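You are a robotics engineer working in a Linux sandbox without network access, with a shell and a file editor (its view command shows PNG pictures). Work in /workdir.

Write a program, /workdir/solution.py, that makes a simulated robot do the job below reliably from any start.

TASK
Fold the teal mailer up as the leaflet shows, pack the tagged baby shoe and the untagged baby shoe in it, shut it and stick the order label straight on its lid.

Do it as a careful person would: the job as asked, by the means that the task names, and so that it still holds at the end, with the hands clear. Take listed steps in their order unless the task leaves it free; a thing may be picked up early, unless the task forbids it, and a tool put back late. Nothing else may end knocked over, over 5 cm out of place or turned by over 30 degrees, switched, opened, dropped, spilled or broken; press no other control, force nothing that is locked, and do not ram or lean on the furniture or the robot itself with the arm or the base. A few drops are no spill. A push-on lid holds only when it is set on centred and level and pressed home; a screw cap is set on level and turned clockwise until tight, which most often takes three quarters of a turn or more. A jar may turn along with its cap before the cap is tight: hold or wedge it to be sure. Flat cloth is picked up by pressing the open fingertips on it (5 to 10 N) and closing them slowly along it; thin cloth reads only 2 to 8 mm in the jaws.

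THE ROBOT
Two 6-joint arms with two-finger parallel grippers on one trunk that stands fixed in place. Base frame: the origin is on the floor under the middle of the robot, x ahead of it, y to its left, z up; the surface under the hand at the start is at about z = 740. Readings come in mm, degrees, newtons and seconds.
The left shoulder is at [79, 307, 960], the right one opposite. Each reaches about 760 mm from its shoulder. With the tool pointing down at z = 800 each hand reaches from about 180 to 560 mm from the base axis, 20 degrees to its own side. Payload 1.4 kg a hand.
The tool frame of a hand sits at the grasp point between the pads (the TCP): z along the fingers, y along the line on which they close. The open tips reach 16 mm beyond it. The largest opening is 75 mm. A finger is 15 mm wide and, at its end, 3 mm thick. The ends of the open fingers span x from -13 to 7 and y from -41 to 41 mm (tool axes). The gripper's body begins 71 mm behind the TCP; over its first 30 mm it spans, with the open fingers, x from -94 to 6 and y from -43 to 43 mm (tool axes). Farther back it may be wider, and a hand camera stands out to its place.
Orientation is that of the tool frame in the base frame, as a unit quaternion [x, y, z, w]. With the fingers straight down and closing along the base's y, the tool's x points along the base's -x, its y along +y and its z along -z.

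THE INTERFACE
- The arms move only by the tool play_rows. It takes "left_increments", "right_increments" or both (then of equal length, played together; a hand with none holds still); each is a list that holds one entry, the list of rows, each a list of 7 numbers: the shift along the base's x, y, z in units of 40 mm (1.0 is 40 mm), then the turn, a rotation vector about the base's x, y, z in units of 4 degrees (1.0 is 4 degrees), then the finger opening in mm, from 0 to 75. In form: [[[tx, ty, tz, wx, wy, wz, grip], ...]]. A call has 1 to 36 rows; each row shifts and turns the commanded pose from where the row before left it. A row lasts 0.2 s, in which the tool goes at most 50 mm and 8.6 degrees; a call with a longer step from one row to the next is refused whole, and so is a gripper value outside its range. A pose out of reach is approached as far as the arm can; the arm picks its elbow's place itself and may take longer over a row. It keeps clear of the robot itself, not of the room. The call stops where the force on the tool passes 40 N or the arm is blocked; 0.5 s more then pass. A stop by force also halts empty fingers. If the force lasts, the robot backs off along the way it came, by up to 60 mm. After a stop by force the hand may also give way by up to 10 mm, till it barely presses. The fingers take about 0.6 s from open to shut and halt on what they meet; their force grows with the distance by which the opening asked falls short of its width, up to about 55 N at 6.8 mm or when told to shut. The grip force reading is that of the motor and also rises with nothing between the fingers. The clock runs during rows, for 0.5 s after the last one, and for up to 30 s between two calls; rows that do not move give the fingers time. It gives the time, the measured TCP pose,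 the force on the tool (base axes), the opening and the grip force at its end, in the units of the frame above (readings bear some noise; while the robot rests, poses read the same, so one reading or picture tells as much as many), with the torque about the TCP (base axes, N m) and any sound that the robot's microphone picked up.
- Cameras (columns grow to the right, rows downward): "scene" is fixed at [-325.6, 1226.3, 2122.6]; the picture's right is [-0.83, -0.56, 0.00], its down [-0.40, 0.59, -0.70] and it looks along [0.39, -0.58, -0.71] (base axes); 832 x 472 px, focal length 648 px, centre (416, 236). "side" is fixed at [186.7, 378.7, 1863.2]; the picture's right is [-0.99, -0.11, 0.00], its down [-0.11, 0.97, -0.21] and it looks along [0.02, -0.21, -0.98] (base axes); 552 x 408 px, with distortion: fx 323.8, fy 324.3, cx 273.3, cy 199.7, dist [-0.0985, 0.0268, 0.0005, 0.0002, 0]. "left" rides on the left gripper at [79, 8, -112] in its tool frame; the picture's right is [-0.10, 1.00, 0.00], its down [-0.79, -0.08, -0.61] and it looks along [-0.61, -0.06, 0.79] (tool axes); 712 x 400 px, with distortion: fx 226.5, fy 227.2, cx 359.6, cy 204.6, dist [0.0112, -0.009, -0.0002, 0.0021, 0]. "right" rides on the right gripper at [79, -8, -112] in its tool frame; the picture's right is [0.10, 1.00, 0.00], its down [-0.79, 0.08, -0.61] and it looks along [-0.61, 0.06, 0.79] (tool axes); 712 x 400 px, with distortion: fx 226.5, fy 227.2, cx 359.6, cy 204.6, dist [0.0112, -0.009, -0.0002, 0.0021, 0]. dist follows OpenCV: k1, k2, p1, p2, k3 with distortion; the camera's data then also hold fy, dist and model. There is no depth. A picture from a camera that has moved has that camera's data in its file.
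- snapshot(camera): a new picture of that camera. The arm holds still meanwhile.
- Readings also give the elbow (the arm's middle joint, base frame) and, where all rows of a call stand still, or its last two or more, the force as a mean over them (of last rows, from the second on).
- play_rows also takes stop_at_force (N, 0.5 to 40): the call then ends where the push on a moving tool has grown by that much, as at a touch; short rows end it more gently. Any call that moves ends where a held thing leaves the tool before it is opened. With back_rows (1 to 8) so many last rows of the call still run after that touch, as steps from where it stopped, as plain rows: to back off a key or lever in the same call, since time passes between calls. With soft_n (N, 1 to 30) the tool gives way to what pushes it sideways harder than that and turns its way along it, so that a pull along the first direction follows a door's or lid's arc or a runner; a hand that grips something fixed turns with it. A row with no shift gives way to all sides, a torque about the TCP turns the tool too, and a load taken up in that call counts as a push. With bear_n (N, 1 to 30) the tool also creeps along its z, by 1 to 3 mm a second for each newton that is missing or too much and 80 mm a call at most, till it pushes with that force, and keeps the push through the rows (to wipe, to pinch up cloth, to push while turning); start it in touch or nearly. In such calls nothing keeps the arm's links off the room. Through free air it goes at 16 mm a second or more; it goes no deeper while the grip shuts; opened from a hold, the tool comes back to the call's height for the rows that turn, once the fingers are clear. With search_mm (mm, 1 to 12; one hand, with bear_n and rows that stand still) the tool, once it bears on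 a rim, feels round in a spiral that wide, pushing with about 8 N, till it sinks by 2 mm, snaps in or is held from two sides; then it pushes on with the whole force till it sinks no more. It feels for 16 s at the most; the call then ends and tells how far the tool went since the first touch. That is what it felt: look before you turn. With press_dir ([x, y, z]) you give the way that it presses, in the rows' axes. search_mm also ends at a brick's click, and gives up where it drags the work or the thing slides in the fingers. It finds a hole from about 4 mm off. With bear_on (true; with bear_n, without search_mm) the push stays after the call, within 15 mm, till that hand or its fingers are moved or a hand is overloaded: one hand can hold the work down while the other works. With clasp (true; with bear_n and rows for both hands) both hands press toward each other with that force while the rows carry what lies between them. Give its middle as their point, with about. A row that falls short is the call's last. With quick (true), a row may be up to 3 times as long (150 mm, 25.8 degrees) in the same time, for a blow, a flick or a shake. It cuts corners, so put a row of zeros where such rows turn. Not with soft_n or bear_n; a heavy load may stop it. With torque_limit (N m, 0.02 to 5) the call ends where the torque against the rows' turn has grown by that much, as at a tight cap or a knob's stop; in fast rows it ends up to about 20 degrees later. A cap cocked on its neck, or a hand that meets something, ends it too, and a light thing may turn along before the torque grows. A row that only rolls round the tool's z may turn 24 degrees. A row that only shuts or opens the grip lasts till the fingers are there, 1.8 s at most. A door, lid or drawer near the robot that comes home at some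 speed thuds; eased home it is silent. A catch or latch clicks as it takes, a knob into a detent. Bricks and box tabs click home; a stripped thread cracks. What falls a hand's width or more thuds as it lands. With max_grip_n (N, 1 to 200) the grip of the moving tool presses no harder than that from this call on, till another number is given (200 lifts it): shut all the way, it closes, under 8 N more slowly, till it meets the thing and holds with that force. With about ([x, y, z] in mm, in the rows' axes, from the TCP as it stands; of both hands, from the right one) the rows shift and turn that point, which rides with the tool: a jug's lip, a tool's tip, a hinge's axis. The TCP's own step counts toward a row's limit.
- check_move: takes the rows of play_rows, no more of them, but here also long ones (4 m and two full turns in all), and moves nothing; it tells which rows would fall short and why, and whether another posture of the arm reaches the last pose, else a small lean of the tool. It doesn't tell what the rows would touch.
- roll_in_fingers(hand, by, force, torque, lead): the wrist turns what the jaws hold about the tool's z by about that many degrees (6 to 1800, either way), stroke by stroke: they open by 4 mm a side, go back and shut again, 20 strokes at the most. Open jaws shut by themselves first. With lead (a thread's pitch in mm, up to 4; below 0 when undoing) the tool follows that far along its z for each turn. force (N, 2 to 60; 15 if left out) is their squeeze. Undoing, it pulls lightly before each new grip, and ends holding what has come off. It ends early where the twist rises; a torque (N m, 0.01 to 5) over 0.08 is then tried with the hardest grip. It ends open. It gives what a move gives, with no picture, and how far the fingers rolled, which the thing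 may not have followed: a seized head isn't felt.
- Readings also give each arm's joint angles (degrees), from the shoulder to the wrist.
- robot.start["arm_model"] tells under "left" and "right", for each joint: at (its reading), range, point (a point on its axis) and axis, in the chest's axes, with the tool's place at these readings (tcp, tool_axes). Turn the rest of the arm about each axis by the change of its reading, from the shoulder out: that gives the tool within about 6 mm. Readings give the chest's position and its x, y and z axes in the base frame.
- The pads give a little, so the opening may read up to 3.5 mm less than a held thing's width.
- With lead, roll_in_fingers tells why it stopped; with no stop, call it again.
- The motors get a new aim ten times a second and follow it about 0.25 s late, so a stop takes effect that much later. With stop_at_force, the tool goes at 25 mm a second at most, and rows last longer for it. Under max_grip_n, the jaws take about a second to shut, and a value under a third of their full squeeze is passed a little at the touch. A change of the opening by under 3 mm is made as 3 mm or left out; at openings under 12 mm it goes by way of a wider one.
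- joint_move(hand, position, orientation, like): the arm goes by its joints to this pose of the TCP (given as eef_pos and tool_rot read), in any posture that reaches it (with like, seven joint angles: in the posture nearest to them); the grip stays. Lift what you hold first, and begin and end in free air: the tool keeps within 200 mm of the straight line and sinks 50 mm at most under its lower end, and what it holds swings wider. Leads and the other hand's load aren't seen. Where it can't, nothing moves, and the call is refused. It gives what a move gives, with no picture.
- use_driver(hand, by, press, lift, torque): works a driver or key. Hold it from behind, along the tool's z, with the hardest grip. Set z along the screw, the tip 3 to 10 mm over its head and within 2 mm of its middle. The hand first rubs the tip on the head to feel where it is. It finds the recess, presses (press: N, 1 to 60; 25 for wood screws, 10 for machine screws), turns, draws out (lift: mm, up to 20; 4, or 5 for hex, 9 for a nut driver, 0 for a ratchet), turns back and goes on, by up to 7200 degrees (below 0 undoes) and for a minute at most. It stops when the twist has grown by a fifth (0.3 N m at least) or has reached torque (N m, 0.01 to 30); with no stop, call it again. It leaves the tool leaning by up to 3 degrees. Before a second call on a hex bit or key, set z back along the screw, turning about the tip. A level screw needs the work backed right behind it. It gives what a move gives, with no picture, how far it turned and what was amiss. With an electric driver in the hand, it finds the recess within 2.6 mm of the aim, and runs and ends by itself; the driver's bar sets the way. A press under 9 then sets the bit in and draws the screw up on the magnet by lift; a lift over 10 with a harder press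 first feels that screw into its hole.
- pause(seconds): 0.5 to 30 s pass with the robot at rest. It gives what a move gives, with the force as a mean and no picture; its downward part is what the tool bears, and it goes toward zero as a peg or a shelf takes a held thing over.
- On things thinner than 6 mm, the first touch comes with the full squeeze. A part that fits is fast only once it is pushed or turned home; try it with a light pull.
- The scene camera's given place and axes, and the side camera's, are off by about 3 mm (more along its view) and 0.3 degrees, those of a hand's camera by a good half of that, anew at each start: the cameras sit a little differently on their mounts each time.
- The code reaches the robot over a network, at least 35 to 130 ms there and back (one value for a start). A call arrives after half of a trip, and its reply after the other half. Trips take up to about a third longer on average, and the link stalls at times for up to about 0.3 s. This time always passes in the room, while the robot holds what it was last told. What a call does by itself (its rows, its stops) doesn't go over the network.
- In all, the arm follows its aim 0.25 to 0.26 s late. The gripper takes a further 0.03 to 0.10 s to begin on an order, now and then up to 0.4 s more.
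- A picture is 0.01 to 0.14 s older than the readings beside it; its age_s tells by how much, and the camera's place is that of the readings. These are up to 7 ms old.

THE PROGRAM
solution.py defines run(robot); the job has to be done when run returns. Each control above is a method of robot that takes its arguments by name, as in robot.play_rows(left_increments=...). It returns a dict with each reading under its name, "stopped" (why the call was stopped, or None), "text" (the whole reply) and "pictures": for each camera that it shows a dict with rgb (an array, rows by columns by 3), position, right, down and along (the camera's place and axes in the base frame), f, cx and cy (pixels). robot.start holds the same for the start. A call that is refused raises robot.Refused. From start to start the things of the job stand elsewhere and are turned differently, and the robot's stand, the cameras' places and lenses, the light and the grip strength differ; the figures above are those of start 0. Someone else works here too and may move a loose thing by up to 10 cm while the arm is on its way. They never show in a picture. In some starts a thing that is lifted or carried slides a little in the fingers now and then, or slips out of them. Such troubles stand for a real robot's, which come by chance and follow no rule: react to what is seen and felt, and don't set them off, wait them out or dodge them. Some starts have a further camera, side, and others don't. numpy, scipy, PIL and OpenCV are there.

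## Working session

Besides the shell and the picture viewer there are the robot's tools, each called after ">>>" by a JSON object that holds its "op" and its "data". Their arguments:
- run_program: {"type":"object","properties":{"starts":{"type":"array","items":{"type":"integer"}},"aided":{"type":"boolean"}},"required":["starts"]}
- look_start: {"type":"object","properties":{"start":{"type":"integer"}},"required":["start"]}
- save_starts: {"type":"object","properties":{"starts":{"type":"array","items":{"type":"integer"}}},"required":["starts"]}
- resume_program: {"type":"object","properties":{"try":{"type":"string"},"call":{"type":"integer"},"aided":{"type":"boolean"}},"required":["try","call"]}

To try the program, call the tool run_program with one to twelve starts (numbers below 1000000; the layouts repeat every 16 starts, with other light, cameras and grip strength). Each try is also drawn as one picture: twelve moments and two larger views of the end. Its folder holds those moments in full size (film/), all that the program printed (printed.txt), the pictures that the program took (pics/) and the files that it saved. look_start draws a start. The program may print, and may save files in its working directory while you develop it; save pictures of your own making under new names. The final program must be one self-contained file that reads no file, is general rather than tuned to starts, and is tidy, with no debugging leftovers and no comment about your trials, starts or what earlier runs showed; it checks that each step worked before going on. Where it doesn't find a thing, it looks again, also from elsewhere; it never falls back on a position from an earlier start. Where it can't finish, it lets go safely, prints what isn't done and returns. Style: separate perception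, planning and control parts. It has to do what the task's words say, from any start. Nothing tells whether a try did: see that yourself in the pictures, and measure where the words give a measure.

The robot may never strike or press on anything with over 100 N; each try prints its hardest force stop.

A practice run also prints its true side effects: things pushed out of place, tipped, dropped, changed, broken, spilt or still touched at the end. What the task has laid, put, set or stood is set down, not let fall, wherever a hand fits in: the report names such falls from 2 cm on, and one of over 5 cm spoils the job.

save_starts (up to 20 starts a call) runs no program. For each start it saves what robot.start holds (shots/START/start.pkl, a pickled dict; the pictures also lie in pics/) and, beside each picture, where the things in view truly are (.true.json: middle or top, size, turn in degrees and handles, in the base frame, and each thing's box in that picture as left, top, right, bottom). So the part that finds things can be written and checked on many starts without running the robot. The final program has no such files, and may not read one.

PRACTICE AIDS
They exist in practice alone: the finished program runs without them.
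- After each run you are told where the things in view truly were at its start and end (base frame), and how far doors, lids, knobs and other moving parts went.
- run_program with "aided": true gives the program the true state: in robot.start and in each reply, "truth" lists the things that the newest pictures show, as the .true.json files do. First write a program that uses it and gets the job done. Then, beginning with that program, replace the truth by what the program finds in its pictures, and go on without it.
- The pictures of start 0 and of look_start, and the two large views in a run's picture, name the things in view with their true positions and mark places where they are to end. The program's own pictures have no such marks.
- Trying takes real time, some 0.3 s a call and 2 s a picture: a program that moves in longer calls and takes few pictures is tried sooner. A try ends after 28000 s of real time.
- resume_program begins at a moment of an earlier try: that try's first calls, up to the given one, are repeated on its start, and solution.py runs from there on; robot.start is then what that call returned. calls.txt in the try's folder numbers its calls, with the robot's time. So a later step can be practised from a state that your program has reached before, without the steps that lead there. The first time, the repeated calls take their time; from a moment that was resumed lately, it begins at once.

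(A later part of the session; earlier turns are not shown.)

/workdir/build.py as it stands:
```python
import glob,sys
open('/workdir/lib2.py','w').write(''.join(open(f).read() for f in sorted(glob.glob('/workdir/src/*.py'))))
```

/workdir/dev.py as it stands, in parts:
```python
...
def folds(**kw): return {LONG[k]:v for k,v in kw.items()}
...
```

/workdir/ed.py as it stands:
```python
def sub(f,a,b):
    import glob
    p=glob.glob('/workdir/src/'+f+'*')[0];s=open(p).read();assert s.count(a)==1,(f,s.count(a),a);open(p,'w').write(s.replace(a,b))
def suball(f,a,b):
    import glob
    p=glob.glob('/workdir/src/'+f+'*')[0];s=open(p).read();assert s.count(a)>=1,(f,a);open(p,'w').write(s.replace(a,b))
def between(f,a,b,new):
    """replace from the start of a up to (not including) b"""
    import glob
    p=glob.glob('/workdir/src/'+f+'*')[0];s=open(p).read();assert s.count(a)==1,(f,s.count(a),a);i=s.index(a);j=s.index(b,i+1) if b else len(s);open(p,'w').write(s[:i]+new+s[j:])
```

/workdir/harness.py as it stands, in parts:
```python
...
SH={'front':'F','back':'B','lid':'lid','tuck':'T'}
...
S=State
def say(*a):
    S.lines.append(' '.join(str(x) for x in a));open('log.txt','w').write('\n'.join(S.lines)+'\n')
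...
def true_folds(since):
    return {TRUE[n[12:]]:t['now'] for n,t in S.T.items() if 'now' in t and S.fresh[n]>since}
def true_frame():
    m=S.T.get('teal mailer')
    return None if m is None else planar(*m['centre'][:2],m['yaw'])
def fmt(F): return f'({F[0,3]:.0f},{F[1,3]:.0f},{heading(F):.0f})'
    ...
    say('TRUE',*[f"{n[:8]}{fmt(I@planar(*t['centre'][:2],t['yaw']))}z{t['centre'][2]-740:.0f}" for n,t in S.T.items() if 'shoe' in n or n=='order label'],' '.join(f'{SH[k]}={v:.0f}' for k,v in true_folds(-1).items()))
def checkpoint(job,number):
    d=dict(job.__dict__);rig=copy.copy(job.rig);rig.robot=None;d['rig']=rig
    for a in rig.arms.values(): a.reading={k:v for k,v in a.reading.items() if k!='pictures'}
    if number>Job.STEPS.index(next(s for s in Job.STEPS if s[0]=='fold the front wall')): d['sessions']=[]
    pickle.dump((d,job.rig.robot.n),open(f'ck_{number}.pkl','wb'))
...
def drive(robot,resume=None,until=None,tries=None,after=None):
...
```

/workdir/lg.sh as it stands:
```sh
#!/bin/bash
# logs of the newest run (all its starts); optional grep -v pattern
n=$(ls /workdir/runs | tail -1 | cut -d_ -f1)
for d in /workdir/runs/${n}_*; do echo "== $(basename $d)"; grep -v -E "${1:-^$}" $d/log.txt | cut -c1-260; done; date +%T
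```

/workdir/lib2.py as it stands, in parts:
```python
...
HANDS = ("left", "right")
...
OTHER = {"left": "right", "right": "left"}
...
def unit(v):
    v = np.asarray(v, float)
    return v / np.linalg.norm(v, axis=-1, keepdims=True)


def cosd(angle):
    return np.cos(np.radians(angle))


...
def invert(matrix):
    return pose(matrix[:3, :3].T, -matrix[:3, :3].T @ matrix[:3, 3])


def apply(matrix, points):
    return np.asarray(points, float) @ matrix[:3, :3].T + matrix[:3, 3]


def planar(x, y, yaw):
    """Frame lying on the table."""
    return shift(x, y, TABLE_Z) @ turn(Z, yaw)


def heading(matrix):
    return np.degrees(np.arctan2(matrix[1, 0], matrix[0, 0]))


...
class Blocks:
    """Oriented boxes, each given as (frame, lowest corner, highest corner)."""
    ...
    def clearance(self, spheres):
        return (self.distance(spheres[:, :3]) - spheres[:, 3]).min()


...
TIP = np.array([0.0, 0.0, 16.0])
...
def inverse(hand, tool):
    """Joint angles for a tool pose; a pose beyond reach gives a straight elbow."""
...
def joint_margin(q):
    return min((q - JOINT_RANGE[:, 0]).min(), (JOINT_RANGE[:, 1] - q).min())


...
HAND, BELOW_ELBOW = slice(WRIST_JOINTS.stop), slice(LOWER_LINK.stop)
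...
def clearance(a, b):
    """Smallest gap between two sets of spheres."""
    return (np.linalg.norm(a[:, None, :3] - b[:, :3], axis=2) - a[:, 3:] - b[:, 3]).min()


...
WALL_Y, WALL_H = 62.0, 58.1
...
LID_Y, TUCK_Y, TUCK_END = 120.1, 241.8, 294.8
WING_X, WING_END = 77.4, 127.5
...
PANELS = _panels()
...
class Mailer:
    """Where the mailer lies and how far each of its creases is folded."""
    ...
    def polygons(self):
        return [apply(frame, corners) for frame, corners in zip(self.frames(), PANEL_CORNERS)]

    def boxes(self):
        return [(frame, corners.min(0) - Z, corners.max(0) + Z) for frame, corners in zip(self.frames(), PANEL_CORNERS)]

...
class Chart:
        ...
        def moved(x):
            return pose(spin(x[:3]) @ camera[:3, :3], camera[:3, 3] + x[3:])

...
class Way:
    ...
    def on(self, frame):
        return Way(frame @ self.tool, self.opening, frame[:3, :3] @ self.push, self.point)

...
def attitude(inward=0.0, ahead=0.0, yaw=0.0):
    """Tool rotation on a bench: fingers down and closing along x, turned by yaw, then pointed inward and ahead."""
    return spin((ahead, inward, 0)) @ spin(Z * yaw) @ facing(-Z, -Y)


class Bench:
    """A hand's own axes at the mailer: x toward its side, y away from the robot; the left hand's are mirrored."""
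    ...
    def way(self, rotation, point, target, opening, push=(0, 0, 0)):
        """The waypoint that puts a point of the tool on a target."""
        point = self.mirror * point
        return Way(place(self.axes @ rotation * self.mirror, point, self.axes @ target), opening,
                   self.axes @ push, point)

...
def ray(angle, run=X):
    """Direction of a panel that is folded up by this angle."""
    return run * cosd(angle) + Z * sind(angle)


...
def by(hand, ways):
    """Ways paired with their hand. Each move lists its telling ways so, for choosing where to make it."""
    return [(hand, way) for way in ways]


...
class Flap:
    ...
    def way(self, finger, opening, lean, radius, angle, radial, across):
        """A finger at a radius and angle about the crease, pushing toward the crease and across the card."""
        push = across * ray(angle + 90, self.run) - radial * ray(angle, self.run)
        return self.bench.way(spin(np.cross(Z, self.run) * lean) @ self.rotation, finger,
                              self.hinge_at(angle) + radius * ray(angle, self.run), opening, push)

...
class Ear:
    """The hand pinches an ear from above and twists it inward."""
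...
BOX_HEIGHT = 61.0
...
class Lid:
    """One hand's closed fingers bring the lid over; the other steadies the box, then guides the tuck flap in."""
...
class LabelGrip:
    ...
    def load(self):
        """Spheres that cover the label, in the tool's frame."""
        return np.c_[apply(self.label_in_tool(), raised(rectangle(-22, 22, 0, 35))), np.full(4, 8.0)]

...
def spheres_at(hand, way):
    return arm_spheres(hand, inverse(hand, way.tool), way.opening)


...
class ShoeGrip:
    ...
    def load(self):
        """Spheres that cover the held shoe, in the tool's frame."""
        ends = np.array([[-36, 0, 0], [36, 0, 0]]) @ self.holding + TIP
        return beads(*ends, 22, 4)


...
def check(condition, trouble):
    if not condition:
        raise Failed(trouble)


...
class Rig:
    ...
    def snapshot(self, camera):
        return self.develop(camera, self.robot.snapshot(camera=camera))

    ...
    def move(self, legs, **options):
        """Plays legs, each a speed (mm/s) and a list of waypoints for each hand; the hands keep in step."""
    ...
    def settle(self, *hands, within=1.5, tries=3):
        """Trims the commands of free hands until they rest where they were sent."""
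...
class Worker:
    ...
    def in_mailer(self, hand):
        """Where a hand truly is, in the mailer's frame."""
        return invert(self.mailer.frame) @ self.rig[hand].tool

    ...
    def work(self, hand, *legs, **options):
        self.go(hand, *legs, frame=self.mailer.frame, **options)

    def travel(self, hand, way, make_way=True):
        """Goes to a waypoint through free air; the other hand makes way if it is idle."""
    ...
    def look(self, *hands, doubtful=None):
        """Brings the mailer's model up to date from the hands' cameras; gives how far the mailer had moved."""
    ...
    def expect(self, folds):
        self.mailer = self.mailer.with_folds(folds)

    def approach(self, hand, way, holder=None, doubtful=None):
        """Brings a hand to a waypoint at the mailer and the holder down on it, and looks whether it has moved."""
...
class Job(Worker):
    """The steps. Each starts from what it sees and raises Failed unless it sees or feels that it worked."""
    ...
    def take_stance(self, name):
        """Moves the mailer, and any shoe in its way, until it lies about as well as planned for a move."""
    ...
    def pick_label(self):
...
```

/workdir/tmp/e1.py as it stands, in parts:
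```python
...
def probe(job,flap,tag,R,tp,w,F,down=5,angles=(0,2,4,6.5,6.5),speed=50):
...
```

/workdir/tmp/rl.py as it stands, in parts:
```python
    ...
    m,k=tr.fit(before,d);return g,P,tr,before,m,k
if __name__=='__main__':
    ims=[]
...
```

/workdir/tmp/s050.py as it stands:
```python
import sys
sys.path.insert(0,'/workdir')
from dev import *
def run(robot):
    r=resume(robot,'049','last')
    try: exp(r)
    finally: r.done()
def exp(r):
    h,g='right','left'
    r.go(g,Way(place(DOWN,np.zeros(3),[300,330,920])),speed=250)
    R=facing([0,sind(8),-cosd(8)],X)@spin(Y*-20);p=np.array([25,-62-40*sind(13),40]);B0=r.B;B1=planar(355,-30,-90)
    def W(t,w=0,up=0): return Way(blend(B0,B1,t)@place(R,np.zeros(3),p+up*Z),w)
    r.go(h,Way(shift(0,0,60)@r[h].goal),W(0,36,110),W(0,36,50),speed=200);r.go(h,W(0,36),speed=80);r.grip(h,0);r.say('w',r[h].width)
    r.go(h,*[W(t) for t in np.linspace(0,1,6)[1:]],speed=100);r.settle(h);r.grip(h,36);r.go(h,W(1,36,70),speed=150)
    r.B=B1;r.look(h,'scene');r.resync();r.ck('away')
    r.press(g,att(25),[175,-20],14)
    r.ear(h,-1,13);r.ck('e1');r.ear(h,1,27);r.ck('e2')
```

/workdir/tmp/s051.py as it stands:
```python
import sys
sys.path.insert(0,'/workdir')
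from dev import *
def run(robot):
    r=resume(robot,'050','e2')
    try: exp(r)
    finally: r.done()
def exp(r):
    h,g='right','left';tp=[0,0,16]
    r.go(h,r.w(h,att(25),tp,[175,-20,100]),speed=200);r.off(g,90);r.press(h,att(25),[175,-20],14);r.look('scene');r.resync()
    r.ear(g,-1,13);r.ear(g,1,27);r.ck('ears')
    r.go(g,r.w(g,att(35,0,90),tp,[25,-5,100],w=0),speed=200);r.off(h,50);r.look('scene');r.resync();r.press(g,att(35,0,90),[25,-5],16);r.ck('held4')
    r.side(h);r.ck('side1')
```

```bash
cd /workdir && python3 - <<'E'
from ed import *
between('d_recipes','class Lid:','class LabelGrip:','''class Lid:
    """One hand's closed fingers raise the lid while the other holds the box.

    That one then bears on the tuck flap, which bends it in and keeps the light box from being pushed away."""

    RESULT = {"lid": 90, "tuck": 90, "left wing": 90, "right wing": 90}
    UPRIGHT = 100.0
    # How far the lid is ajar, the tuck flap's fold and the force on it, the slant and share of the push on the lid.
    STAGES = ((95, 100, 1.0, 90, 0.1), (88, 108, 1.4, 80, 0.4), (78, 111, 1.6, 68, 0.6), (66, 112, 1.7, 55, 0.7),
              (54, 112, 1.7, 45, 0.8), (42, 112, 1.7, 35, 0.9), (34, 112, 1.7, 30, 1.0), (26, 112, 1.7, 26, 1.0))

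    def __init__(self, hand):
        self.hand, self.helper = hand, OTHER[hand]

    @staticmethod
    def on_lid(ajar, along, above, x):
        return (x, WALL_Y, 59) + along * ray(ajar, -Y) + above * ray(ajar + 90, -Y)

    @staticmethod
    def ajar(mailer):
        return 180 - mailer.folds["back"] - mailer.folds["lid"]

    def pinch(self, height=47.0, opening=0.0, force=0.0, x=40.0, y=-WALL_Y):
        return Bench(self.helper).way(attitude(60, 0, 90), TIP, (x, y, height), opening, (0, force / 4, -force))

    def unpinching(self):
        return [self.pinch(), *[self.pinch(opening=14)] * 2, self.pinch(75, 14, x=55), self.pinch(100, 0, x=65, y=-85)]

    def push(self, ajar, slant=None, share=1.0, off=0.0, aside=0.0):
        """The fingers on the lid when it is so far ajar; they push at a slant from straight down."""
        slant = ajar if slant is None else slant
        along, x = np.interp(ajar, (60, 100), (68, 76)), np.interp(ajar, (100, 150), (15, 35))
        force = share * 3 * (8 + 0.45 * max(0, 147 - ajar)) / along / cosd(ajar - slant)
        above = 1.5 + off + max(0, -cosd(ajar)) * (0.6 * (WING_X - x) + 3)
        rotation = attitude(np.interp(ajar, (50, 88), (45, 68)), np.interp(ajar, (110, 150), (0, 12)))
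        return Bench(self.hand).way(rotation, (5, 0, 16), self.on_lid(ajar, along, above, x + aside), 0,
                                    -force * ray(slant + 90, -Y))

    def raising(self, start):
        """Up and over, and back to where the lid stands almost by itself."""
        stages = ((140,), (125,), (110,), (92, 80), (82, 65), (72, 52), (72, 52), (86, 80, 0.6))
        return ([self.push(start)] + [self.push(*stage) for stage in stages if stage[0] < start]
                + [self.push(self.UPRIGHT, share=0.25)])

    def guide(self, ajar, fold, force=0.0, radius=36.0, off=0.0):
        """The helper's fingers on the outside of the tuck flap, which they also draw along."""
        along, outward = ray(ajar - fold, -Y), ray(ajar - fold + 90, -Y)
        target = self.on_lid(ajar, TUCK_Y - LID_Y, 0, 5) + radius * along + (4 + off) * outward
        return Bench(self.helper).way(attitude(45, 10, 90), TIP, target, 0, force * (0.3 * along - outward))

    def tucking(self, start):
        """The ways of both hands."""
        stages = [stage for stage in self.STAGES if stage[0] < start - 3]
        return {self.helper: [self.guide(start, 88)] + [self.guide(*stage[:3]) for stage in stages]
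                + [self.guide(18, 108, 1.6, 27), self.guide(18, 100, 0, 22, 30)],
                self.hand: [self.push(start, share=0.2)] + [self.push(stage[0], *stage[3:]) for stage in stages]
                + [self.push(15, 18, 1.4), self.push(12, 0, 1.4)]}

    def closing(self):
        return [self.push(6, 0, 1.5), self.push(0, 0, 1.5), self.push(0, 0, 3)]

    def ways(self):
        return (by(self.hand, [self.push(154, share=0, off=14, aside=100), *self.raising(154)[::2], self.push(0)])
                + by(self.helper, [self.pinch(), self.unpinching()[-1], *self.tucking(100)[self.helper][::3]]))


''')
between('f_job','    def shut_lid(self):','    def pick_label(self):','''    def raise_lid(self):
        lid = self.lid
        hand, helper = lid.hand, lid.helper
        self.approach(helper, lid.pinch(85, 30), doubtful={"lid": (-80, 60)})
        self.rig.settle(helper, within=2)
        self.work(helper, (60, lid.pinch(opening=30)))
        self.pinch(helper, "the front wall")
        self.work(helper, (40, lid.pinch(force=4)))
        ajar = max(lid.UPRIGHT, lid.ajar(self.mailer))
        self.travel(hand, lid.push(ajar, share=0, off=14, aside=100).on(self.mailer.frame))
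        self.work(hand, (100, lid.push(ajar, share=0, off=14)), (70, *lid.raising(ajar)))
        self.work(helper, (100, *lid.unpinching()))
        self.expect({"lid": 90 - lid.UPRIGHT})
        check(self.look(helper, doubtful={"lid": (-40, 30)}) < 25, "the mailer has slid away")

    def shut_lid(self):
        lid = self.lid
        hand, helper = lid.hand, lid.helper
        self.take_stance("lid")
        self.raise_lid()
        ajar = min(lid.UPRIGHT + 5, lid.ajar(self.mailer))
        self.work(helper, (120, lid.guide(ajar, 88, off=25)))
        self.rig.move([(40, {who: [way.on(self.mailer.frame) for way in ways] for who, ways in lid.tucking(ajar).items()})])
        self.work(hand, (30, *lid.closing()))
        self.expect(lid.RESULT)
        height = apply(self.in_mailer(hand), TIP)[2]
        self.work(hand, (30, lid.push(0, share=0), lid.push(0, share=0, off=15)), (100, lid.push(0, share=0, off=60)))
        self.look(*HANDS, doubtful={"lid": (-20, 93)})
        check(height < BOX_HEIGHT + 7 and self.mailer.folds["lid"] > 74, "the lid does not go down")

''')
E
grep -n "^def sample" -A6 src/c_perception.py; grep -n "^def find_edges" -A22 src/c_perception.py;grep -n "^def find_steps" -A16 src/c_perception.py; grep -n "^def robust_steps" -A16 src/*.py; python3 build.py; python3 - <<'E'
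from lib2 import *
np.set_printoptions(suppress=True,precision=1,linewidth=200)
for hand in HANDS:
  for F in (planar(400,0,-90),planar(440,45,-70)):
    lid=Lid(hand);T=lid.tucking(100);out=[]
    aj=[100]+[s[0] for s in lid.STAGES]+[18,18];fo=[88]+[s[1] for s in lid.STAGES]+[108,100]
    for a,f,g,p in zip(aj,fo,T[lid.helper],T[hand]):
        sg,sp=spheres_at(lid.helper,g.on(F)),spheres_at(hand,p.on(F))
        M=Mailer(F,{'front':90,'back':90,'lid':90-a,'tuck':f,**{f'{s} {k}':90 for s in HANDS for k in('front ear','back ear','outer','top','inner','wing')}})
        B=Blocks(M.boxes())
        out.append((a,clearance(sg,sp),joint_margin(inverse(lid.helper,g.on(F).tool)),joint_margin(inverse(hand,p.on(F).tool)),B.clearance(sg[PALM.start:HAND.stop]),B.clearance(sg[:PALM.start]),B.clearance(sp[PALM.start:HAND.stop]),B.clearance(sp[:PALM.start])))
    print(hand,F[:2,3]);print(np.array(out).T)
E
```

```text
127:def sample(image, pixels):
128-    """Bilinear values of an image on a two-dimensional array of pixels."""
129-    pixels = pixels.astype(np.float32)
130-    return cv2.remap(image, pixels[..., 0], pixels[..., 1], cv2.INTER_LINEAR, borderMode=cv2.BORDER_REPLICATE)
131-
132-
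133-# =============================================================================
302:def find_edges(image, pixels, normals, span, contrast=8.0):
303-    """Searches along the normals for a fall from clearly positive to clearly negative values."""
304-    values = profiles(image, pixels, normals, span)
305-    fall = (values[:, 4:-8] - values[:, 8:-4]) * ((values[:, :-12] > contrast) & (values[:, 12:] < -contrast))
306-    return strongest(fall, pixels, normals, 0.7 * contrast)
307-
308-
309-def find_steps(shade, pixels, normals, span):
310-    """Searches along the normals for a step in shade, up or down."""
311-    values = profiles(shade, pixels, normals, span)
312-    return strongest(np.abs(values[:, 4:-8] - values[:, 8:-4]), pixels, normals, 0.12)
313-
314-
315-def robust_steps(residuals, start, scale, damping, rounds=4):
316-    """Gauss-Newton with Cauchy weights and a pull toward nought; gives the solution and its residuals."""
317-    x = np.array(start, float)
318-    for _ in range(rounds):
319-        r = residuals(x)
320-        jacobian = np.array([(residuals(x + 1e-3 * e) - r) / 1e-3 for e in np.eye(len(x))]).T
321-        weight = 1 / (1 + (r / scale) ** 2)
322-        x = x - np.linalg.solve(jacobian.T @ (jacobian * weight[:, None]) + np.diag(damping),
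323-                                jacobian.T @ (weight * r) + damping * x)
324-    return x, residuals(x)
309:def find_steps(shade, pixels, normals, span):
310-    """Searches along the normals for a step in shade, up or down."""
311-    values = profiles(shade, pixels, normals, span)
312-    return strongest(np.abs(values[:, 4:-8] - values[:, 8:-4]), pixels, normals, 0.12)
313-
314-
315-def robust_steps(residuals, start, scale, damping, rounds=4):
316-    """Gauss-Newton with Cauchy weights and a pull toward nought; gives the solution and its residuals."""
317-    x = np.array(start, float)
318-    for _ in range(rounds):
319-        r = residuals(x)
320-        jacobian = np.array([(residuals(x + 1e-3 * e) - r) / 1e-3 for e in np.eye(len(x))]).T
321-        weight = 1 / (1 + (r / scale) ** 2)
322-        x = x - np.linalg.solve(jacobian.T @ (jacobian * weight[:, None]) + np.diag(damping),
323-                                jacobian.T @ (weight * r) + damping * x)
324-    return x, residuals(x)
325-
src/c_perception.py:315:def robust_steps(residuals, start, scale, damping, rounds=4):
src/c_perception.py-316-    """Gauss-Newton with Cauchy weights and a pull toward nought; gives the solution and its residuals."""
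src/c_perception.py-317-    x = np.array(start, float)
src/c_perception.py-318-    for _ in range(rounds):
src/c_perception.py-319-        r = residuals(x)
src/c_perception.py-320-        jacobian = np.array([(residuals(x + 1e-3 * e) - r) / 1e-3 for e in np.eye(len(x))]).T
src/c_perception.py-321-        weight = 1 / (1 + (r / scale) ** 2)
src/c_perception.py-322-        x = x - np.linalg.solve(jacobian.T @ (jacobian * weight[:, None]) + np.diag(damping),
src/c_perception.py-323-                                jacobian.T @ (weight * r) + damping * x)
src/c_perception.py-324-    return x, residuals(x)
src/c_perception.py-325-
src/c_perception.py-326-
src/c_perception.py-327-def fit_blank(picture, blank, spans=(25, 16, 10, 6, 4, 3, 3)):
src/c_perception.py-328-    """Pose of the camera over the flat blank and the outline points that it sees, or None."""
src/c_perception.py-329-    image, camera = tealness(picture), invert(blank) @ picture.pose
src/c_perception.py-330-    points, normals = outline_samples(BLANK_OUTLINE)
src/c_perception.py-331-    tangents = np.cross(Z, normals)
left [400.   0.]
[[100.   95.   88.   78.   66.   54.   42.   34.   26.   18.   18. ]
 [ 63.9  58.3  53.5  53.5  54.8  55.6  55.2  54.8  53.4  52.6  83.5]
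 [ 55.3  55.8  56.4  57.3  58.3  52.8  47.9  45.3  43.3  42.   36.2]
 [ 23.8  23.9  24.1  29.9  37.   44.2  46.8  46.9  47.   47.   47.1]
 [ 53.7  56.6  47.5  39.5  32.3  27.1  24.1  24.1  25.1  33.   39.7]
 [ -0.8  -0.1  -0.3  -0.6  -1.   -1.3  -1.5  -1.6  -2.9  -4.3  28.4]
 [ 11.4  11.3  11.8  17.3  22.   24.7  28.4  30.1  31.5  29.6  26.9]
 [ -2.5  -2.5  -2.3  -0.6  -0.6  -0.5  -0.6  -0.8  -0.9  -3.3  -3.2]]
left [440.  45.]
[[100.   95.   88.   78.   66.   54.   42.   34.   26.   18.   18. ]
 [ 63.9  58.3  53.5  53.5  54.8  55.6  55.2  54.8  53.4  52.6  83.5]
 [ 25.8  33.7  38.9  44.6  47.1  47.3  47.4  47.5  47.6  47.6  48.1]
 [ 30.6  31.1  31.6  36.7  43.1  49.8  52.2  52.5  52.7  52.9  52.9]
 [ 53.7  56.6  47.5  39.5  32.3  27.1  24.1  24.1  25.1  33.   39.7]
 [ -0.8  -0.1  -0.3  -0.6  -1.   -1.3  -1.5  -1.6  -2.9  -4.3  28.4]
 [ 11.4  11.3  11.8  17.3  22.   24.7  28.4  30.1  31.5  29.6  26.9]
 [ -2.5  -2.5  -2.3  -0.6  -0.6  -0.5  -0.6  -0.8  -0.9  -3.3  -3.2]]
right [400.   0.]
[[100.   95.   88.   78.   66.   54.   42.   34.   26.   18.   18. ]
 [ 63.9  58.3  53.5  53.5  54.8  55.6  55.2  54.8  53.4  52.6  83.5]
 [ 55.3  55.8  56.4  57.3  58.3  52.8  47.9  45.3  43.3  42.   36.2]
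 [ 23.8  23.9  24.1  29.9  37.   44.2  46.8  46.9  47.   47.   47.1]
 [ 53.7  56.6  47.5  39.5  32.3  27.1  24.1  24.1  25.1  33.   39.7]
 [ -0.8  -0.1  -0.3  -0.6  -1.   -1.3  -1.5  -1.6  -2.9  -4.3  28.4]
 [ 11.4  11.3  11.8  17.3  22.   24.7  28.4  30.1  31.5  29.6  26.9]
 [ -2.5  -2.5  -2.3  -0.6  -0.6  -0.5  -0.6  -0.8  -0.9  -3.3  -3.2]]
right [440.  45.]
[[100.   95.   88.   78.   66.   54.   42.   34.   26.   18.   18. ]
 [ 60.1  50.8  43.   38.4  39.4  44.5  52.2  54.8  53.4  52.6  83.5]
 [ 63.9  64.7  65.5  60.6  55.2  50.4  46.3  44.   42.3  41.3  37.5]
 [ -8.2  -8.2  -8.2  -8.2  -8.2  -8.2  -8.2   5.8  14.3  20.8  21.9]
 [ 53.7  56.6  47.5  39.5  32.3  27.1  24.1  24.1  25.1  33.   39.7]
 [ -0.8  -0.1  -0.3  -0.6  -1.   -1.3  -1.5  -1.6  -2.9  -4.3  28.4]
 [  3.5   4.5   6.    6.1   6.6  19.3  26.7  30.1  31.5  29.6  26.9]
 [-10.7  -9.8  -8.8 -12.3  -9.9  -5.7  -3.2  -0.8  -0.9  -3.3  -3.2]]
```

```bash
cd /workdir && python3 - <<'E'
from ed import *
sub('c_perception','''    pixels = pixels.astype(np.float32)
    return cv2.remap(''','''    pixels = pixels.astype(np.float32)
    if not pixels.size:
        return np.zeros(pixels.shape[:2] + image.shape[2:], image.dtype)
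    return cv2.remap(''')
s=open('harness.py').read()
s=s.replace("def checkpoint(job,number):",'''def probe(job,tag,*cams):
    n=job.rig.robot.n
    for c in cams or('scene',): job.rig.snapshot(c)
    T=true_frame();off=getattr(job,'offset',np.eye(4));d=invert(job.mailer.frame)@off@T;tf=true_folds(n);l=S.T.get('order label')
    lab='' if not l or S.fresh['order label']<=n else f"label{fmt(invert(T)@planar(*l['centre'][:2],l['yaw']))} z{np.array(l['foot_top_z'])-740} tilt{l['tilt']}"
    say('   probe',tag,n+1,f'box moved({d[0,3]:.0f},{d[1,3]:.0f},{heading(d):.0f}) tilt',S.T['teal mailer']['tilt'],' '.join(f'{SH[k]}={tf[k]:.0f}' for k in('lid','tuck','back','front','left wing','right wing') if k in tf),lab,
        *[f'{h[0]}:d{(apply(job.in_mailer(h),TIP)-apply(invert(job.mailer.frame)@job.rig[h].goal,TIP)).round(0)}' for h in HANDS])
def checkpoint(job,number):''')
open('harness.py','w').write(s)
E
python3 build.py; cat > solution.py <<'E'
import sys;sys.path.insert(0,'/workdir')
import harness
from harness import *
def shut_lid(self):
    lid = self.lid
    hand, helper = lid.hand, lid.helper
    self.raise_lid();probe(self,'raised')
    ajar = min(lid.UPRIGHT + 5, lid.ajar(self.mailer))
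    self.work(helper, (120, lid.guide(ajar, 88, off=25)))
    T=lid.tucking(ajar);n=len(T[hand])
    for a in range(0,n,2):
        self.rig.move([(40, {who: [way.on(self.mailer.frame) for way in ways[a:a+2]] for who, ways in T.items()})]);probe(self,f'stage{a+1}')
    self.work(hand, (30, *lid.closing()));probe(self,'closed')
    self.expect(lid.RESULT)
    height = apply(self.in_mailer(hand), TIP)[2];say('height',height)
    self.work(hand, (30, lid.push(0, share=0), lid.push(0, share=0, off=15)), (100, lid.push(0, share=0, off=60)))
    self.look(*HANDS, doubtful={"lid": (-20, 93)})
    check(height < BOX_HEIGHT + 7 and self.mailer.folds["lid"] > 74, "the lid does not go down")
Job.STEPS=tuple((s[0],shut_lid) if s[0]=='shut the lid' else s for s in Job.STEPS)
def run(robot): harness.drive(robot,resume=('083_start17',25),tries=1)
E
```

```text
(no output)
```

>>> {"op": "resume_program", "data": {"try": "083_start17", "call": 374, "aided": true}}

```text
start 17: the program ran to its end; ended at 854 s after 34 calls; force stops 0; side effects: none; picture: runs/084_start17/film.png
truly, at the start (base frame, mm): teal mailer middle [389.0, 138.0, 741.0], turned 139.0 degrees; tagged baby shoe middle [480.0, 416.0, 761.0], turned -170.0 degrees; teal mailer inside top [386.0, 135.0, 742.0], turned 139.0 degrees; untagged baby shoe middle [513.0, 502.0, 761.0], turned -10.0 degrees; order label middle [544.0, -260.0, 815.0], turned -63.0 degrees; teal mailer lid middle [270.0, 1.0, 741.0], turned to -0.0 degrees (shut 90.0, open 0.0); teal mailer tuck flap middle [213.0, -65.0, 741.0], turned to -0.0 degrees (shut 90.0, open 0.0); teal mailer back wall middle [329.0, 69.0, 741.0], turned to -0.0 degrees (shut 90.0, open 0.0); teal mailer left lid wing middle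 [344.0, -66.0, 741.0], turned to 0.0 degrees (shut 90.0, open 0.0); teal mailer right lid wing middle [194.0, 64.0, 741.0], turned to 0.0 degrees (shut 90.0, open 0.0); teal mailer left back ear middle [414.0, -3.0, 741.0], turned to 0.0 degrees (shut 90.0, open 0.0); teal mailer right back ear middle [246.0, 143.0, 741.0], turned to 0.0 degrees (shut 90.0, open 0.0); teal mailer left outer wall middle [476.0, 62.0, 741.0], turned to 0.0 degrees (shut 90.0, open 0.0); teal mailer right outer wall middle [302.0, 213.0, 741.0], turned to 0.0 degrees (shut 90.0, open 0.0); teal mailer left wall top middle [499.0, 42.0, 741.0], turned to 0.0 degrees (shut 90.0, open 0.0); teal mailer right wall top middle [278.0, 233.0, 741.0], turned to 0.0 degrees (shut 90.0, open 0.0)
truly, at the end (base frame, mm): teal mailer middle [391.0, 0.0, 741.0], turned -38.0 degrees; tagged baby shoe middle [409.0, 10.0, 763.0], turned 141.0 degrees; teal mailer inside top [394.0, 3.0, 742.0], turned -38.0 degrees; untagged baby shoe middle [380.0, -26.0, 763.0], turned -36.0 degrees; order label middle [544.0, -260.0, 815.0], turned -63.0 degrees; teal mailer left lid wing middle [352.0, 78.0, 862.0], turned to 84.8 degrees (shut 90.0, open 0.0); teal mailer left back ear middle [347.0, 78.0, 768.0], turned to 89.6 degrees (shut 90.0, open 0.0); teal mailer left wall top middle [326.0, 52.0, 799.0], turned to 87.9 degrees (shut 90.0, open 0.0); label feeder middle [580.0, -242.0, 777.0], turned -63.0 degrees; teal mailer lid middle [428.0, 46.0, 860.0], turned to 0.7 degrees (shut 90.0, open 0.0); teal mailer tuck flap middle [411.0, 25.0, 920.0], turned to 90.1 degrees (shut 90.0, open 0.0); teal mailer left outer wall middle [324.0, 53.0, 770.0], turned to 89.6 degrees (shut 90.0, open 0.0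); teal mailer left inner wall middle [328.0, 50.0, 771.0], turned to 92.1 degrees (shut 90.0, open 0.0); teal mailer right front ear middle [436.0, -79.0, 768.0], turned to 89.6 degrees (shut 90.0, open 0.0); teal mailer front wall middle [353.0, -49.0, 770.0], turned to 90.5 degrees (shut 90.0, open 0.0); teal mailer right wall top middle [457.0, -52.0, 799.0], turned to 88.7 degrees (shut 90.0, open 0.0)
truly, parts that move: teal mailer lid turns from 90 (shut) to 0 (open) degrees: -0 at the start, -69.2 to 30.8 on the way, 0.7 at the end; teal mailer tuck flap turns from 90 (shut) to 0 (open) degrees: -0 at the start, -0 to 143.5 on the way, 90.1 at the end; teal mailer back wall turns from 90 (shut) to 0 (open) degrees: -0 at the start, -0.1 to 91.1 on the way, 91 at the end; teal mailer left lid wing turns from 90 (shut) to 0 (open) degrees: 0 at the start, 0 to 89.6 on the way, 84.8 at the end; teal mailer right lid wing turns from 90 (shut) to 0 (open) degrees: 0 at the start, 0 to 90.9 on the way, 83.7 at the end; teal mailer left back ear turns from 90 (shut) to 0 (open) degrees: 0 at the start, -4.9 to 127.3 on the way, 89.6 at the end; teal mailer right back ear turns from 90 (shut) to 0 (open) degrees: 0 at the start, -4.9 to 127.8 on the way, 89.6 at the end; teal mailer left outer wall turns from 90 (shut) to 0 (open) degrees: 0 at the start, -6.4 to 90.4 on the way, 89.6 at the end
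Trouble trying to shut the lid: the lid does not go down.
```

```bash
cd /workdir && ./lg.sh; cut -c1-230 runs/084_start17/trace.txt | sed -n 5,22p
```

```text
== 084_start17
STEP 25 call 374 t=792 cpu=1 shut the lid
  look 376 r (435,44,-70) mv 3/0 err(-3,-2,-0) tilt 0 lid=-59 [n253 ov0.93]  0.7s
  pinch the front wall 1.4
  look 386 r (435,43,-71) mv 1/0 err(-3,-0,1) tilt 0 lid=1/-5 [n225 ov0.92]  0.6s
   probe raised 387 box moved(3,0,-1) tilt 0 lid=-5 T=88 B=91 F=90 Lw=85 Rw=84 label(312,-3,8) z[74. 76.] tilt0 l:d[-1. -2.  0.] r:d[ 1. -0. -1.]
   probe stage1 390 box moved(3,0,-1) tilt 0 lid=3 T=118 B=91 Lw=85 Rw=84 label(312,-3,8) z[74. 76.] tilt0 l:d[-2. -1. -1.] r:d[ 3. -3. -5.]
   probe stage3 392 box moved(3,0,-1) tilt 0 lid=25 T=123 B=91 F=90 Lw=85 Rw=84 label(312,-3,8) z[74. 76.] tilt0 l:d[-1. -1. -1.] r:d[ 5. -1. -8.]
   probe stage5 394 box moved(2,-25,14) tilt 0 lid=31 T=138 B=91 F=90 Lw=85 Rw=84 label(308,-60,-7) z[74. 76.] tilt0 l:d[-6. -3. -6.] r:d[ 5.  5. -3.]
   probe stage7 396 box moved(4,-39,20) tilt 0 lid=31 T=144 B=91 F=90 Lw=85 Rw=84 label(303,-78,-13) z[74. 76.] tilt0 l:d[-7.  1. -6.] r:d[5. 8. 1.]
   probe stage9 398 box moved(16,-61,32) tilt 0 lid=1 T=90 B=91 F=90 Lw=85 label(282,-114,-25) z[74. 76.] tilt0 l:d[-16.  -9. -20.] r:d[ 4.  2. -2.]
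   probe closed 400 box moved(16,-61,32) tilt 0 lid=1 T=90 B=91 F=90 Lw=85 label(282,-114,-25) z[74. 76.] tilt0 l:d[-29. -12. -40.] r:d[ 4.  1. -2.]
height 20.06567860264716
  look 402 lr (381,4,-38) mv 66/33 err(-0,-0,0) tilt 0 lid=4/1 Lw=90/85 Rw=90/84 [n242 ov0.90]  2.5s
>> Trouble trying to shut the lid: the lid does not go down.
GAVE UP
TRUE tagged b(8,19,179)z23 untagged(7,-27,2)z23 order la(281,-111,-25)z75 F=90 Lt=88 Lfe=90 Li=92 Lo=90 Lbe=90 Rt=89 Rfe=90 Ri=91 B=91 Ro=90 Rbe=90 lid=1 Lw=85 T=90 Rw=84
END call 408 t=854 cpu=6
23:32:37
380 t802 raise_lid:2589 R goal[ 40. -62.  47.] d[0.6 1.1 0.9] f[ 0. -0.  0.] w30.4
381 t803 raise_lid:2590/pinch:2394/grip:2102 R goal[ 40. -62.  47.] d[ 0.7 -0.1 -0.3] f[ 0. -0.  2.] w1.4
382 t805 raise_lid:2591 R goal[ 40. -62.  47.] d[ 1.1  0.3 -1.1] f[ 1. -1.  6.] w1.4
383 t810 raise_lid:2593/travel:2177 L goal[-136.  153.   58.] d[-2.1  1.1  0.7] f[-0. -1.  2.] w0.0 | R(idle) goal[ 40. -62.  47.] d[ 1.   0.5 -1. ] f[1. 0. 6.] w1.4
384 t816 raise_lid:2594 L goal[-15.  89. 132.] d[-0.7 -1.8  0.2] f[-0. -1.  0.] w0.0 | R(idle) goal[ 40. -62.  47.] d[ 1.3  0.8 -1.1] f[ 0. -0.  5.] w1.4
385 t819 raise_lid:2595 L(idle) goal[-15.  89. 132.] d[-0.8 -1.5  0.3] f[-1. -2.  1.] w0.0 | R goal[ 65. -85. 100.] d[ 1.  -0.5 -1.1] f[0. 3. 0.] w0.0
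388 t822  L(idle) goal[-16.  89. 132.] d[-1.  -1.1  0.3] f[-1. -1.  0.] w0.0 | R goal[  5.  33. 212.] d[ 2.4  1.4 -0.2] f[ 1. -5. -1.] w0.0
389 t824  L goal[-15.  66. 133.] d[-2.  -1.2 -1.2] f[ 1.  1. -2.] w0.0 | R goal[  5.  23. 172.] d[ 2.9 -2.7 -5.4] f[0. 3. 1.] w0.0
391 t826  L goal[-15.  40. 123.] d[-1.1 -1.4 -1.1] f[ 1.  3. -2.] w0.0 | R goal[  5. -15. 147.] d[ 5.5 -0.7 -7.9] f[-0.  2.  1.] w0.0
393 t829  L goal[-15.  17. 106.] d[-5.7 -3.5 -6. ] f[ 1.  3. -0.] w0.0 | R goal[  5. -45. 108.] d[ 5.5  4.7 -2.7] f[-0.  1.  0.] w0.0
395 t831  L goal[-15.   7.  90.] d[-7.2  1.3 -6.3] f[0. 2. 2.] w0.0 | R goal[  5. -54.  77.] d[5.3 7.8 0.7] f[1. 0. 2.] w0.0
397 t833  L goal[-15.   1.  75.] d[-15.6  -8.8 -20.2] f[-0. -1.  0.] w0.0 | R goal[  5. -91.  80.] d[ 4.   1.7 -1.8] f[ 1.  2. -1.] w0.0
399 t835  L goal[-15.  -1.  61.] d[-29.1 -11.6 -40.4] f[-0. -0.  1.] w0.0
401 t838  L goal[-15.  -1. 121.] d[-3.3  1.9 -1.9] f[ 0. -0. -2.] w0.0
404 t842 let_go:2569/let_go:2223 L goal[  3.  73. 119.] d[-1.8  0.7  0.2] f[2. 0. 0.] w14.0
405 t845 let_go:2569/let_go:2225/rest:2184/travel:2177 L goal[-303.  240.  195.] d[ 0.3 -0.3  1.9] f[ 0.  0. -2.] w74.7
406 t847 let_go:2569/let_go:2223 R goal[-24. -16.  78.] d[ 2.2 -0.7 -0.9] f[0. 0. 0.] w14.0
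407 t854 let_go:2569/let_go:2225/rest:2184/travel:2177 R goal[ 164. -359.  195.] d[-0.3 -0.1 -1.1] f[-0.  0.  0.] w75.1
```

```bash
cd /workdir && python3 - <<'E'
import pickle,lib2,glob
for s in (17,21,26,29,30):
    P=pickle.load(open(f'runs/083_start{s}/pics.pkl','rb'));print('==',s)
    for k in('left lid wing','right lid wing'):
        last=None;out=[];prev=None
        for p in P:
            t={x['name'][12:]:x['now'] for x in p['truth'] or [] if 'now' in x}
            if k in t and t[k]>50:
                if last is None or abs(t[k]-last)>0.6: out.append(f"[{prev}] {p['n']}:{p['step'][5:22]}={t[k]}");last=t[k]
                prev=p['n']
        print(k,' | '.join(out))
E
grep -h -o -E "lid wing[^;]*" runs/070*/*.txt | head; ls runs/070*; grep -i -E "wing|Lw|Rw" runs/070*/log.txt | head -5 | cut -c1-400
```

```text
== 17
left lid wing [None] 179:the second lid wi=88.1 | [254] 314:the right side=84.8
right lid wing [None] 159:the first lid win=90.5 | [231] 349:the first shoe=83.8
== 21
left lid wing [None] 139:the first lid win=91.4 | [159] 233:the left back ear=90.7 | [233] 298:the right side=84.8
right lid wing [None] 149:the second lid wi=88.3 | [210] 334:the first shoe=83.8
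== 26
left lid wing [None] 172:the second lid wi=88.3 | [197] 269:the left back ear=87.5 | [269] 338:the right side=84.6
right lid wing [None] 162:the first lid win=89.3 | [182] 234:the right back ea=88.6 | [237] 370:the right side=83.9
== 29
left lid wing [None] 190:the second lid wi=88.4 | [289] 391:the right side=83.7
right lid wing [None] 180:the first lid win=90.4 | [257] 419:the first shoe=83.9
== 30
left lid wing [None] 141:the first lid win=90.1 | [226] 286:the right side=84.2
right lid wing [None] 151:the second lid wi=88.3 | [203] 325:the first shoe=84.2
calls.txt
ck_free.pkl
ck_held.pkl
ck_laid.pkl
ck_last.pkl
ck_lid48.pkl
ck_pressed.pkl
film
film.png
log.txt
pics
pics.pkl
printed.txt
raw.pkl
solution.py
LOOK 1  [413.0, -23.0, 741.0] -63.0 tilt 0 {'lid': 42.1, 'Lw': 93.3, 'Lt': 88.0, 'Rfe': 89.6, 'T': 91.4, 'F': 90.3, 'B': 91.3, 'Li': 92.0, 'Lo': 89.6, 'Rw': 89.2, 'Rt': 87.8}
LOOK 3  [417.0, -20.0, 741.0] -61.0 tilt 0 {'T': 120.2, 'lid': 58.1, 'Lw': 93.3, 'Lt': 88.0, 'F': 90.3, 'Li': 92.0, 'Lo': 89.6, 'Rw': 89.2, 'B': 91.3, 'Lfe': 89.6, 'Rt': 87.8}
LOOK 5  [419.0, -18.0, 741.0] -60.0 tilt 0 {'T': 106.1, 'lid': 73.4, 'F': 90.3, 'Lw': 93.3, 'Lt': 88.0, 'Li': 92.0, 'Lo': 89.6, 'B': 91.2, 'Rw': 89.2, 'Rfe': 89.6, 'Rt': 87.7}
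LOOK 7  [419.0, -18.0, 741.0] -60.0 tilt 0 {'T': 98.2, 'lid': 82.7, 'F': 90.2, 'Lt': 88.0, 'Lw': 93.3, 'Li': 92.0, 'Lo': 89.6, 'B': 91.3, 'Rfe': 89.6, 'Rw': 89.2, 'Rt': 87.7}
LOOK 9  [419.0, -18.0, 741.0] -60.0 tilt 0 {'lid': 89.4, 'Lt': 88.0, 'Lw': 93.3, 'Li': 92.0, 'Lo': 89.6, 'T': 91.3, 'F': 89.1, 'B': 91.3, 'Rfe': 89.5, 'Rw': 89.2, 'Rt': 87.7}
```

```bash
cd /workdir && grep -n "def _ear\|def ear" -A22 dev.py | cut -c1-240 | head -50; cat tmp/s050.py tmp/s051.py 2>/dev/null | grep -n "ear" | cut -c1-200; sed -n '/STEP 13/,/STEP 17/p' runs/083_start17/log.txt | cut -c1-160;  sed -n '/STEP 13/,/STEP 17/p' runs/083_start21/log.txt | cut -c1-160
```

```text
173:def earpose(sy,lean,e,r,h,tilt):
174-    """work frame; sy=-1 front. returns R, TCP"""
175-    up=np.array([0,sy*sind(lean),cosd(lean)]);inn=np.array([0,-sy*cosd(lean),sind(lean)])
176-    d=X*cosd(e)+inn*sind(e);p=np.array([83.3,sy*62,.85])+up*h+d*r
177-    z=-up*cosd(tilt)-d*sind(tilt)
178-    return facing(z,d*sy),p
179:def _ear(r,h,sy,lean0,last=150):
180-    rad,hh,tilt,e0=((34,44,0,20),(48,46,30,0))[sy>0];lean=(12,8)[sy>0]
181-    def W(e,w=0,up=0,l=lean,dy=0):
182-        R,p=earpose(sy,l,e,rad,hh,tilt);return r.w(h,R,[0,0,0],p+up*Z+dy*Y,w=w)
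183-    dy=sy*(40*sind(lean0)-40*sind(lean)+rad*sind(e0+8))*.6
184-    r.go(h,W(e0,50,60,dy=dy),speed=150);r.settle(h,within=2);r.go(h,W(e0,50,dy=dy),speed=80);r.go(h,W(e0,0),W(e0,0),W(e0,0),speed=40);r.say('w',r[h].width);r.look(h)
185-    r.go(h,*[W(e) for e in np.linspace(e0,last,8)[1:]],speed=100);r.say(r.now(h,[0,0,0]),earpose(sy,lean,last,rad,hh,tilt)[1]);r.look(h,'scene')
186-    r.go(h,*[W(e) for e in np.linspace(last,78,4)[1:]],speed=100);r.go(h,W(78,36),W(78,36),W(78,36,50),speed=120);r.look(h,'scene')
187-Dev.ear=_ear
188-def U(t): return np.array([cosd(t),0,sind(t)])
189-def roll(o,t,r): return np.array([85.9,0,.85])+58*U(o)+4.7*U(o+t)+r*U(o+2*t)
190-def _side(r,h,y=-20,stop=9):
191-    tp=np.array([3,3,16.]);hinge=np.array([146.2,y,0]);R=att(0);Yv=y*Y
192-    r.quick(h,R,tp,hinge[:2],[1,0],59.3,.0012,50,F=5,v=80);r.look(h)
193-    r.go(h,r.w(h,R,tp,hinge+75*U(42)),r.w(h,R,tp,[218,y,25]),speed=80);r.go(h,r.w(h,R,[3,28,16],[216,y,12],w=50),r.w(h,R,[3,28,16],[214,y,3]),speed=80);r.look(h)
194-    if r.ang.get('Ri',0)+r.ang.get('Li',0)<3 and r.ang: return
195-    r.ck('set')
196-    r.go(h,*[r.w(h,att(tl),[3,30,9],roll(o,t,57)+Yv,mf(t,.002)/57*tang(o+2*t)-F*U(o+2*t)) for o,t,F,tl in((2,4,0,0),(2,4,3,0),(6,13,3,0),(14,21,2,0),(25,27,1,8),(34,31,0,20))],speed=40);r.say(r.now(h,[3,28,16]));r.look(h)
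197-    def P(o,t,tl,w,q=42,f=None): return r.w(h,att(tl),[0,w/2+1.5,16],roll(o,t,q)+Yv,mf(t,.002)/q*tang(o+2*t) if f is None else f,w=w)
198-    r.go(h,P(44,36,32,50,46),P(54,43,38,50),P(63,51,36,48),speed=50);r.say(r.now(h,[0,25,16]),roll(63,51,42));r.look(h,'scene')
199-    r.go(h,P(73,58,25,42),P(85,66,10,35,f=-1.5*X-Z),speed=40);r.say(r.now(h,[0,19,16]),roll(85,66,42));r.look(h,'scene')
200-    r.go(h,P(90,76,0,25,f=-2*X),speed=30);r.say(r.now(h,[0,14,16]),roll(90,76,42));r.look(h)
201-    C=lambda w,z,f=2:r.w(h,R,[0,0,16],[86.8-max(w,6.4)/2,y,z],-f*X,w=w)
17:    r.ear(h,-1,13);r.ck('e1');r.ear(h,1,27);r.ck('e2')
28:    r.ear(g,-1,13);r.ear(g,1,27);r.ck('ears')
STEP 13 call 215 t=438 cpu=35 fold the right front ear
  look 219 rl (373,7,-89) mv 1/0 err(0,1,1) tilt 0  [n535 ov0.97]  0.6s
  look 222 r (373,7,-89) mv 1/0 err(1,1,1) tilt 0  [n285 ov0.97]  0.3s
  pinch the ear 1.1
  look 229 r (373,6,-90) mv 1/0 err(1,2,1) tilt 0 Rfe=82/80 [n294 ov0.92]  0.5s
STEP 14 call 229 t=471 cpu=37 fold the right back ear
  look 231 r (371,6,-90) mv 2/0 err(2,-0,0) tilt 0  [n236 ov0.85]  0.4s
  pinch the ear 1.1
  look 238 r (375,6,-89) mv 4/1 err(2,1,0) tilt 0 Rbe=80/81 [n318 ov0.97]  0.8s
STEP 15 call 238 t=492 cpu=38 fold the left front ear
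  look 242 lr (375,5,-89) mv 1/0 err(2,1,0) tilt 0  [n505 ov0.91]  0.6s
  look 245 l (374,6,-89) mv 1/0 err(1,-0,0) tilt 0  [n313 ov0.90]  0.3s
  pinch the ear 1.1
  look 252 l (374,6,-89) mv 0/0 err(1,1,1) tilt 0 Lfe=80/80 [n383 ov0.95]  0.5s
STEP 16 call 252 t=522 cpu=40 fold the left back ear
  look 254 l (374,7,-89) mv 1/0 err(1,1,1) tilt 0  [n310 ov0.88]  0.3s
  pinch the ear 0.9
  look 261 l (375,7,-89) mv 1/0 err(-0,1,0) tilt 0 Lbe=80/80 [n401 ov0.96]  0.5s
STEP 17 call 261 t=544 cpu=41 raise the right outer wall
STEP 13 call 194 t=386 cpu=29 fold the right front ear
  look 198 rl (377,1,-90) mv 0/0 err(2,-0,0) tilt 0  [n446 ov0.95]  0.6s
  look 201 r (378,3,-90) mv 2/0 err(0,1,-0) tilt 0  [n222 ov0.95]  0.3s
  pinch the ear 1.0
  look 208 r (378,2,-90) mv 1/0 err(0,0,-0) tilt 0 Rfe=82/80 [n303 ov0.93]  0.5s
STEP 14 call 208 t=419 cpu=31 fold the right back ear
  look 210 r (377,1,-91) mv 2/0 err(1,-1,-1) tilt 0  [n198 ov0.87]  0.4s
  pinch the ear 1.0
  look 217 r (378,0,-90) mv 1/0 err(2,1,-0) tilt 0 Rbe=81/80 [n329 ov0.97]  0.5s
STEP 15 call 217 t=440 cpu=32 fold the left front ear
  look 221 lr (378,-0,-90) mv 1/0 err(2,1,-0) tilt 0  [n552 ov0.92]  0.6s
  look 224 l (377,1,-91) mv 2/0 err(1,0,-1) tilt 0  [n272 ov0.90]  0.3s
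  pinch the ear 1.0
  look 231 l (374,-1,-90) mv 4/1 err(4,-1,-1) tilt 0 Lfe=79/81 [n329 ov0.96]  0.7s
STEP 16 call 231 t=470 cpu=34 fold the left back ear
  look 233 l (373,2,-90) mv 3/0 err(1,-1,-1) tilt 0  [n236 ov0.94]  0.4s
  pinch the ear 1.0
  look 240 l (375,1,-90) mv 1/0 err(2,-1,0) tilt 0 Lbe=79/80 [n370 ov0.97]  0.5s
STEP 17 call 240 t=492 cpu=35 raise the right outer wall
```

```bash
cd /workdir && cat > tmp/earclr.py <<'E'
import sys;sys.path.insert(0,'/workdir')
from lib2 import *
np.set_printoptions(suppress=True,precision=0,linewidth=200)
F=planar(380,0,-90);names=list(PANELS)
def polydist(poly,P):
    n=unit(np.cross(poly[1]-poly[0],poly[2]-poly[0]));u=unit(poly[1]-poly[0]);v=np.cross(n,u)
    q=np.c_[(poly-poly[0])@u,(poly-poly[0])@v].astype(np.float32)
    d2=np.array([max(0,-cv2.pointPolygonTest(q,(float((p-poly[0])@u),float((p-poly[0])@v)),True)) for p in P[:,:3]])
    return (np.hypot(d2,(P[:,:3]-poly[0])@n)-P[:,3]).min()
def clr(ear,lid=-62,angles=(0,30,50,70,90,110,130,158)):
    out=[]
    for a in angles:
        M=Mailer(F,{'front':73,'back':90-ear.lean,'lid':lid,'tuck':88,'left wing':89,'right wing':89})
        S=spheres_at('right',ear.way(a).on(F))[HAND];P=M.polygons()
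        out.append((polydist(P[names.index('right wing')],S),polydist(P[names.index('back')],S),joint_margin(inverse('right',ear.way(a).on(F).tool))))
    return np.array(out).T
if __name__=='__main__':
  for r,h,t,l in((48,46,10,8),(48,46,20,8),(48,46,30,8),(48,50,20,14),(48,46,20,20),(48,46,10,20),(48,46,10,30),(52,46,25,12)):
    e=Ear('right','back');e.radius,e.height,e.tilt,e.lean=r,h,t,l
    print(r,h,t,l,*clr(e))
E
python3 tmp/earclr.py
```

```text
48 46 10 8 [ -7. -10.  -8.  -2.  -6. -11. -10.  -8.] [15. 15. 15. 15. 14. 12.  8. -1.] [32. 39. 41. 42. 40. 35. 30. 18.]
48 46 20 8 [-0.  3.  7.  9.  7.  4.  1. -3.] [21. 21. 21. 21. 21. 18. 12.  3.] [37. 52. 57. 57. 53. 45. 34. 15.]
48 46 30 8 [12. 19. 21. 20. 18. 16. 14. 10.] [26. 26. 26. 26. 26. 22. 17.  3.] [43. 65. 62. 62. 67. 54. 37.  8.]
48 50 20 14 [ 1.  5.  9. 11.  9.  6.  3. -1.] [23. 23. 23. 23. 22. 19. 14.  3.] [26. 41. 46. 47. 43. 35. 23.  2.]
48 46 20 20 [-0.  3.  7.  9.  7.  4.  1. -1.] [21. 21. 21. 21. 21. 18. 12.  6.] [ 14.  31.  37.  38.  34.  25.  13. -15.]
48 46 10 20 [ -7. -10.  -8.  -2.  -6. -11. -10.  -8.] [15. 15. 15. 15. 14. 12.  8. -1.] [  7.  17.  20.  20.  18.  14.   7. -12.]
48 46 10 30 [ -5. -10.  -8.  -2.  -6.  -7.  -7.   3.] [15. 15. 15. 15. 14. 14. 14. 19.] [-17. -14.  -6.  -5. -12. -14. -16. -20.]
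52 46 25 12 [ 8. 15. 19. 19. 17. 15. 12.  6.] [27. 27. 27. 27. 27. 24. 17.  4.] [33. 52. 59. 59. 54. 44. 29.  4.]
```

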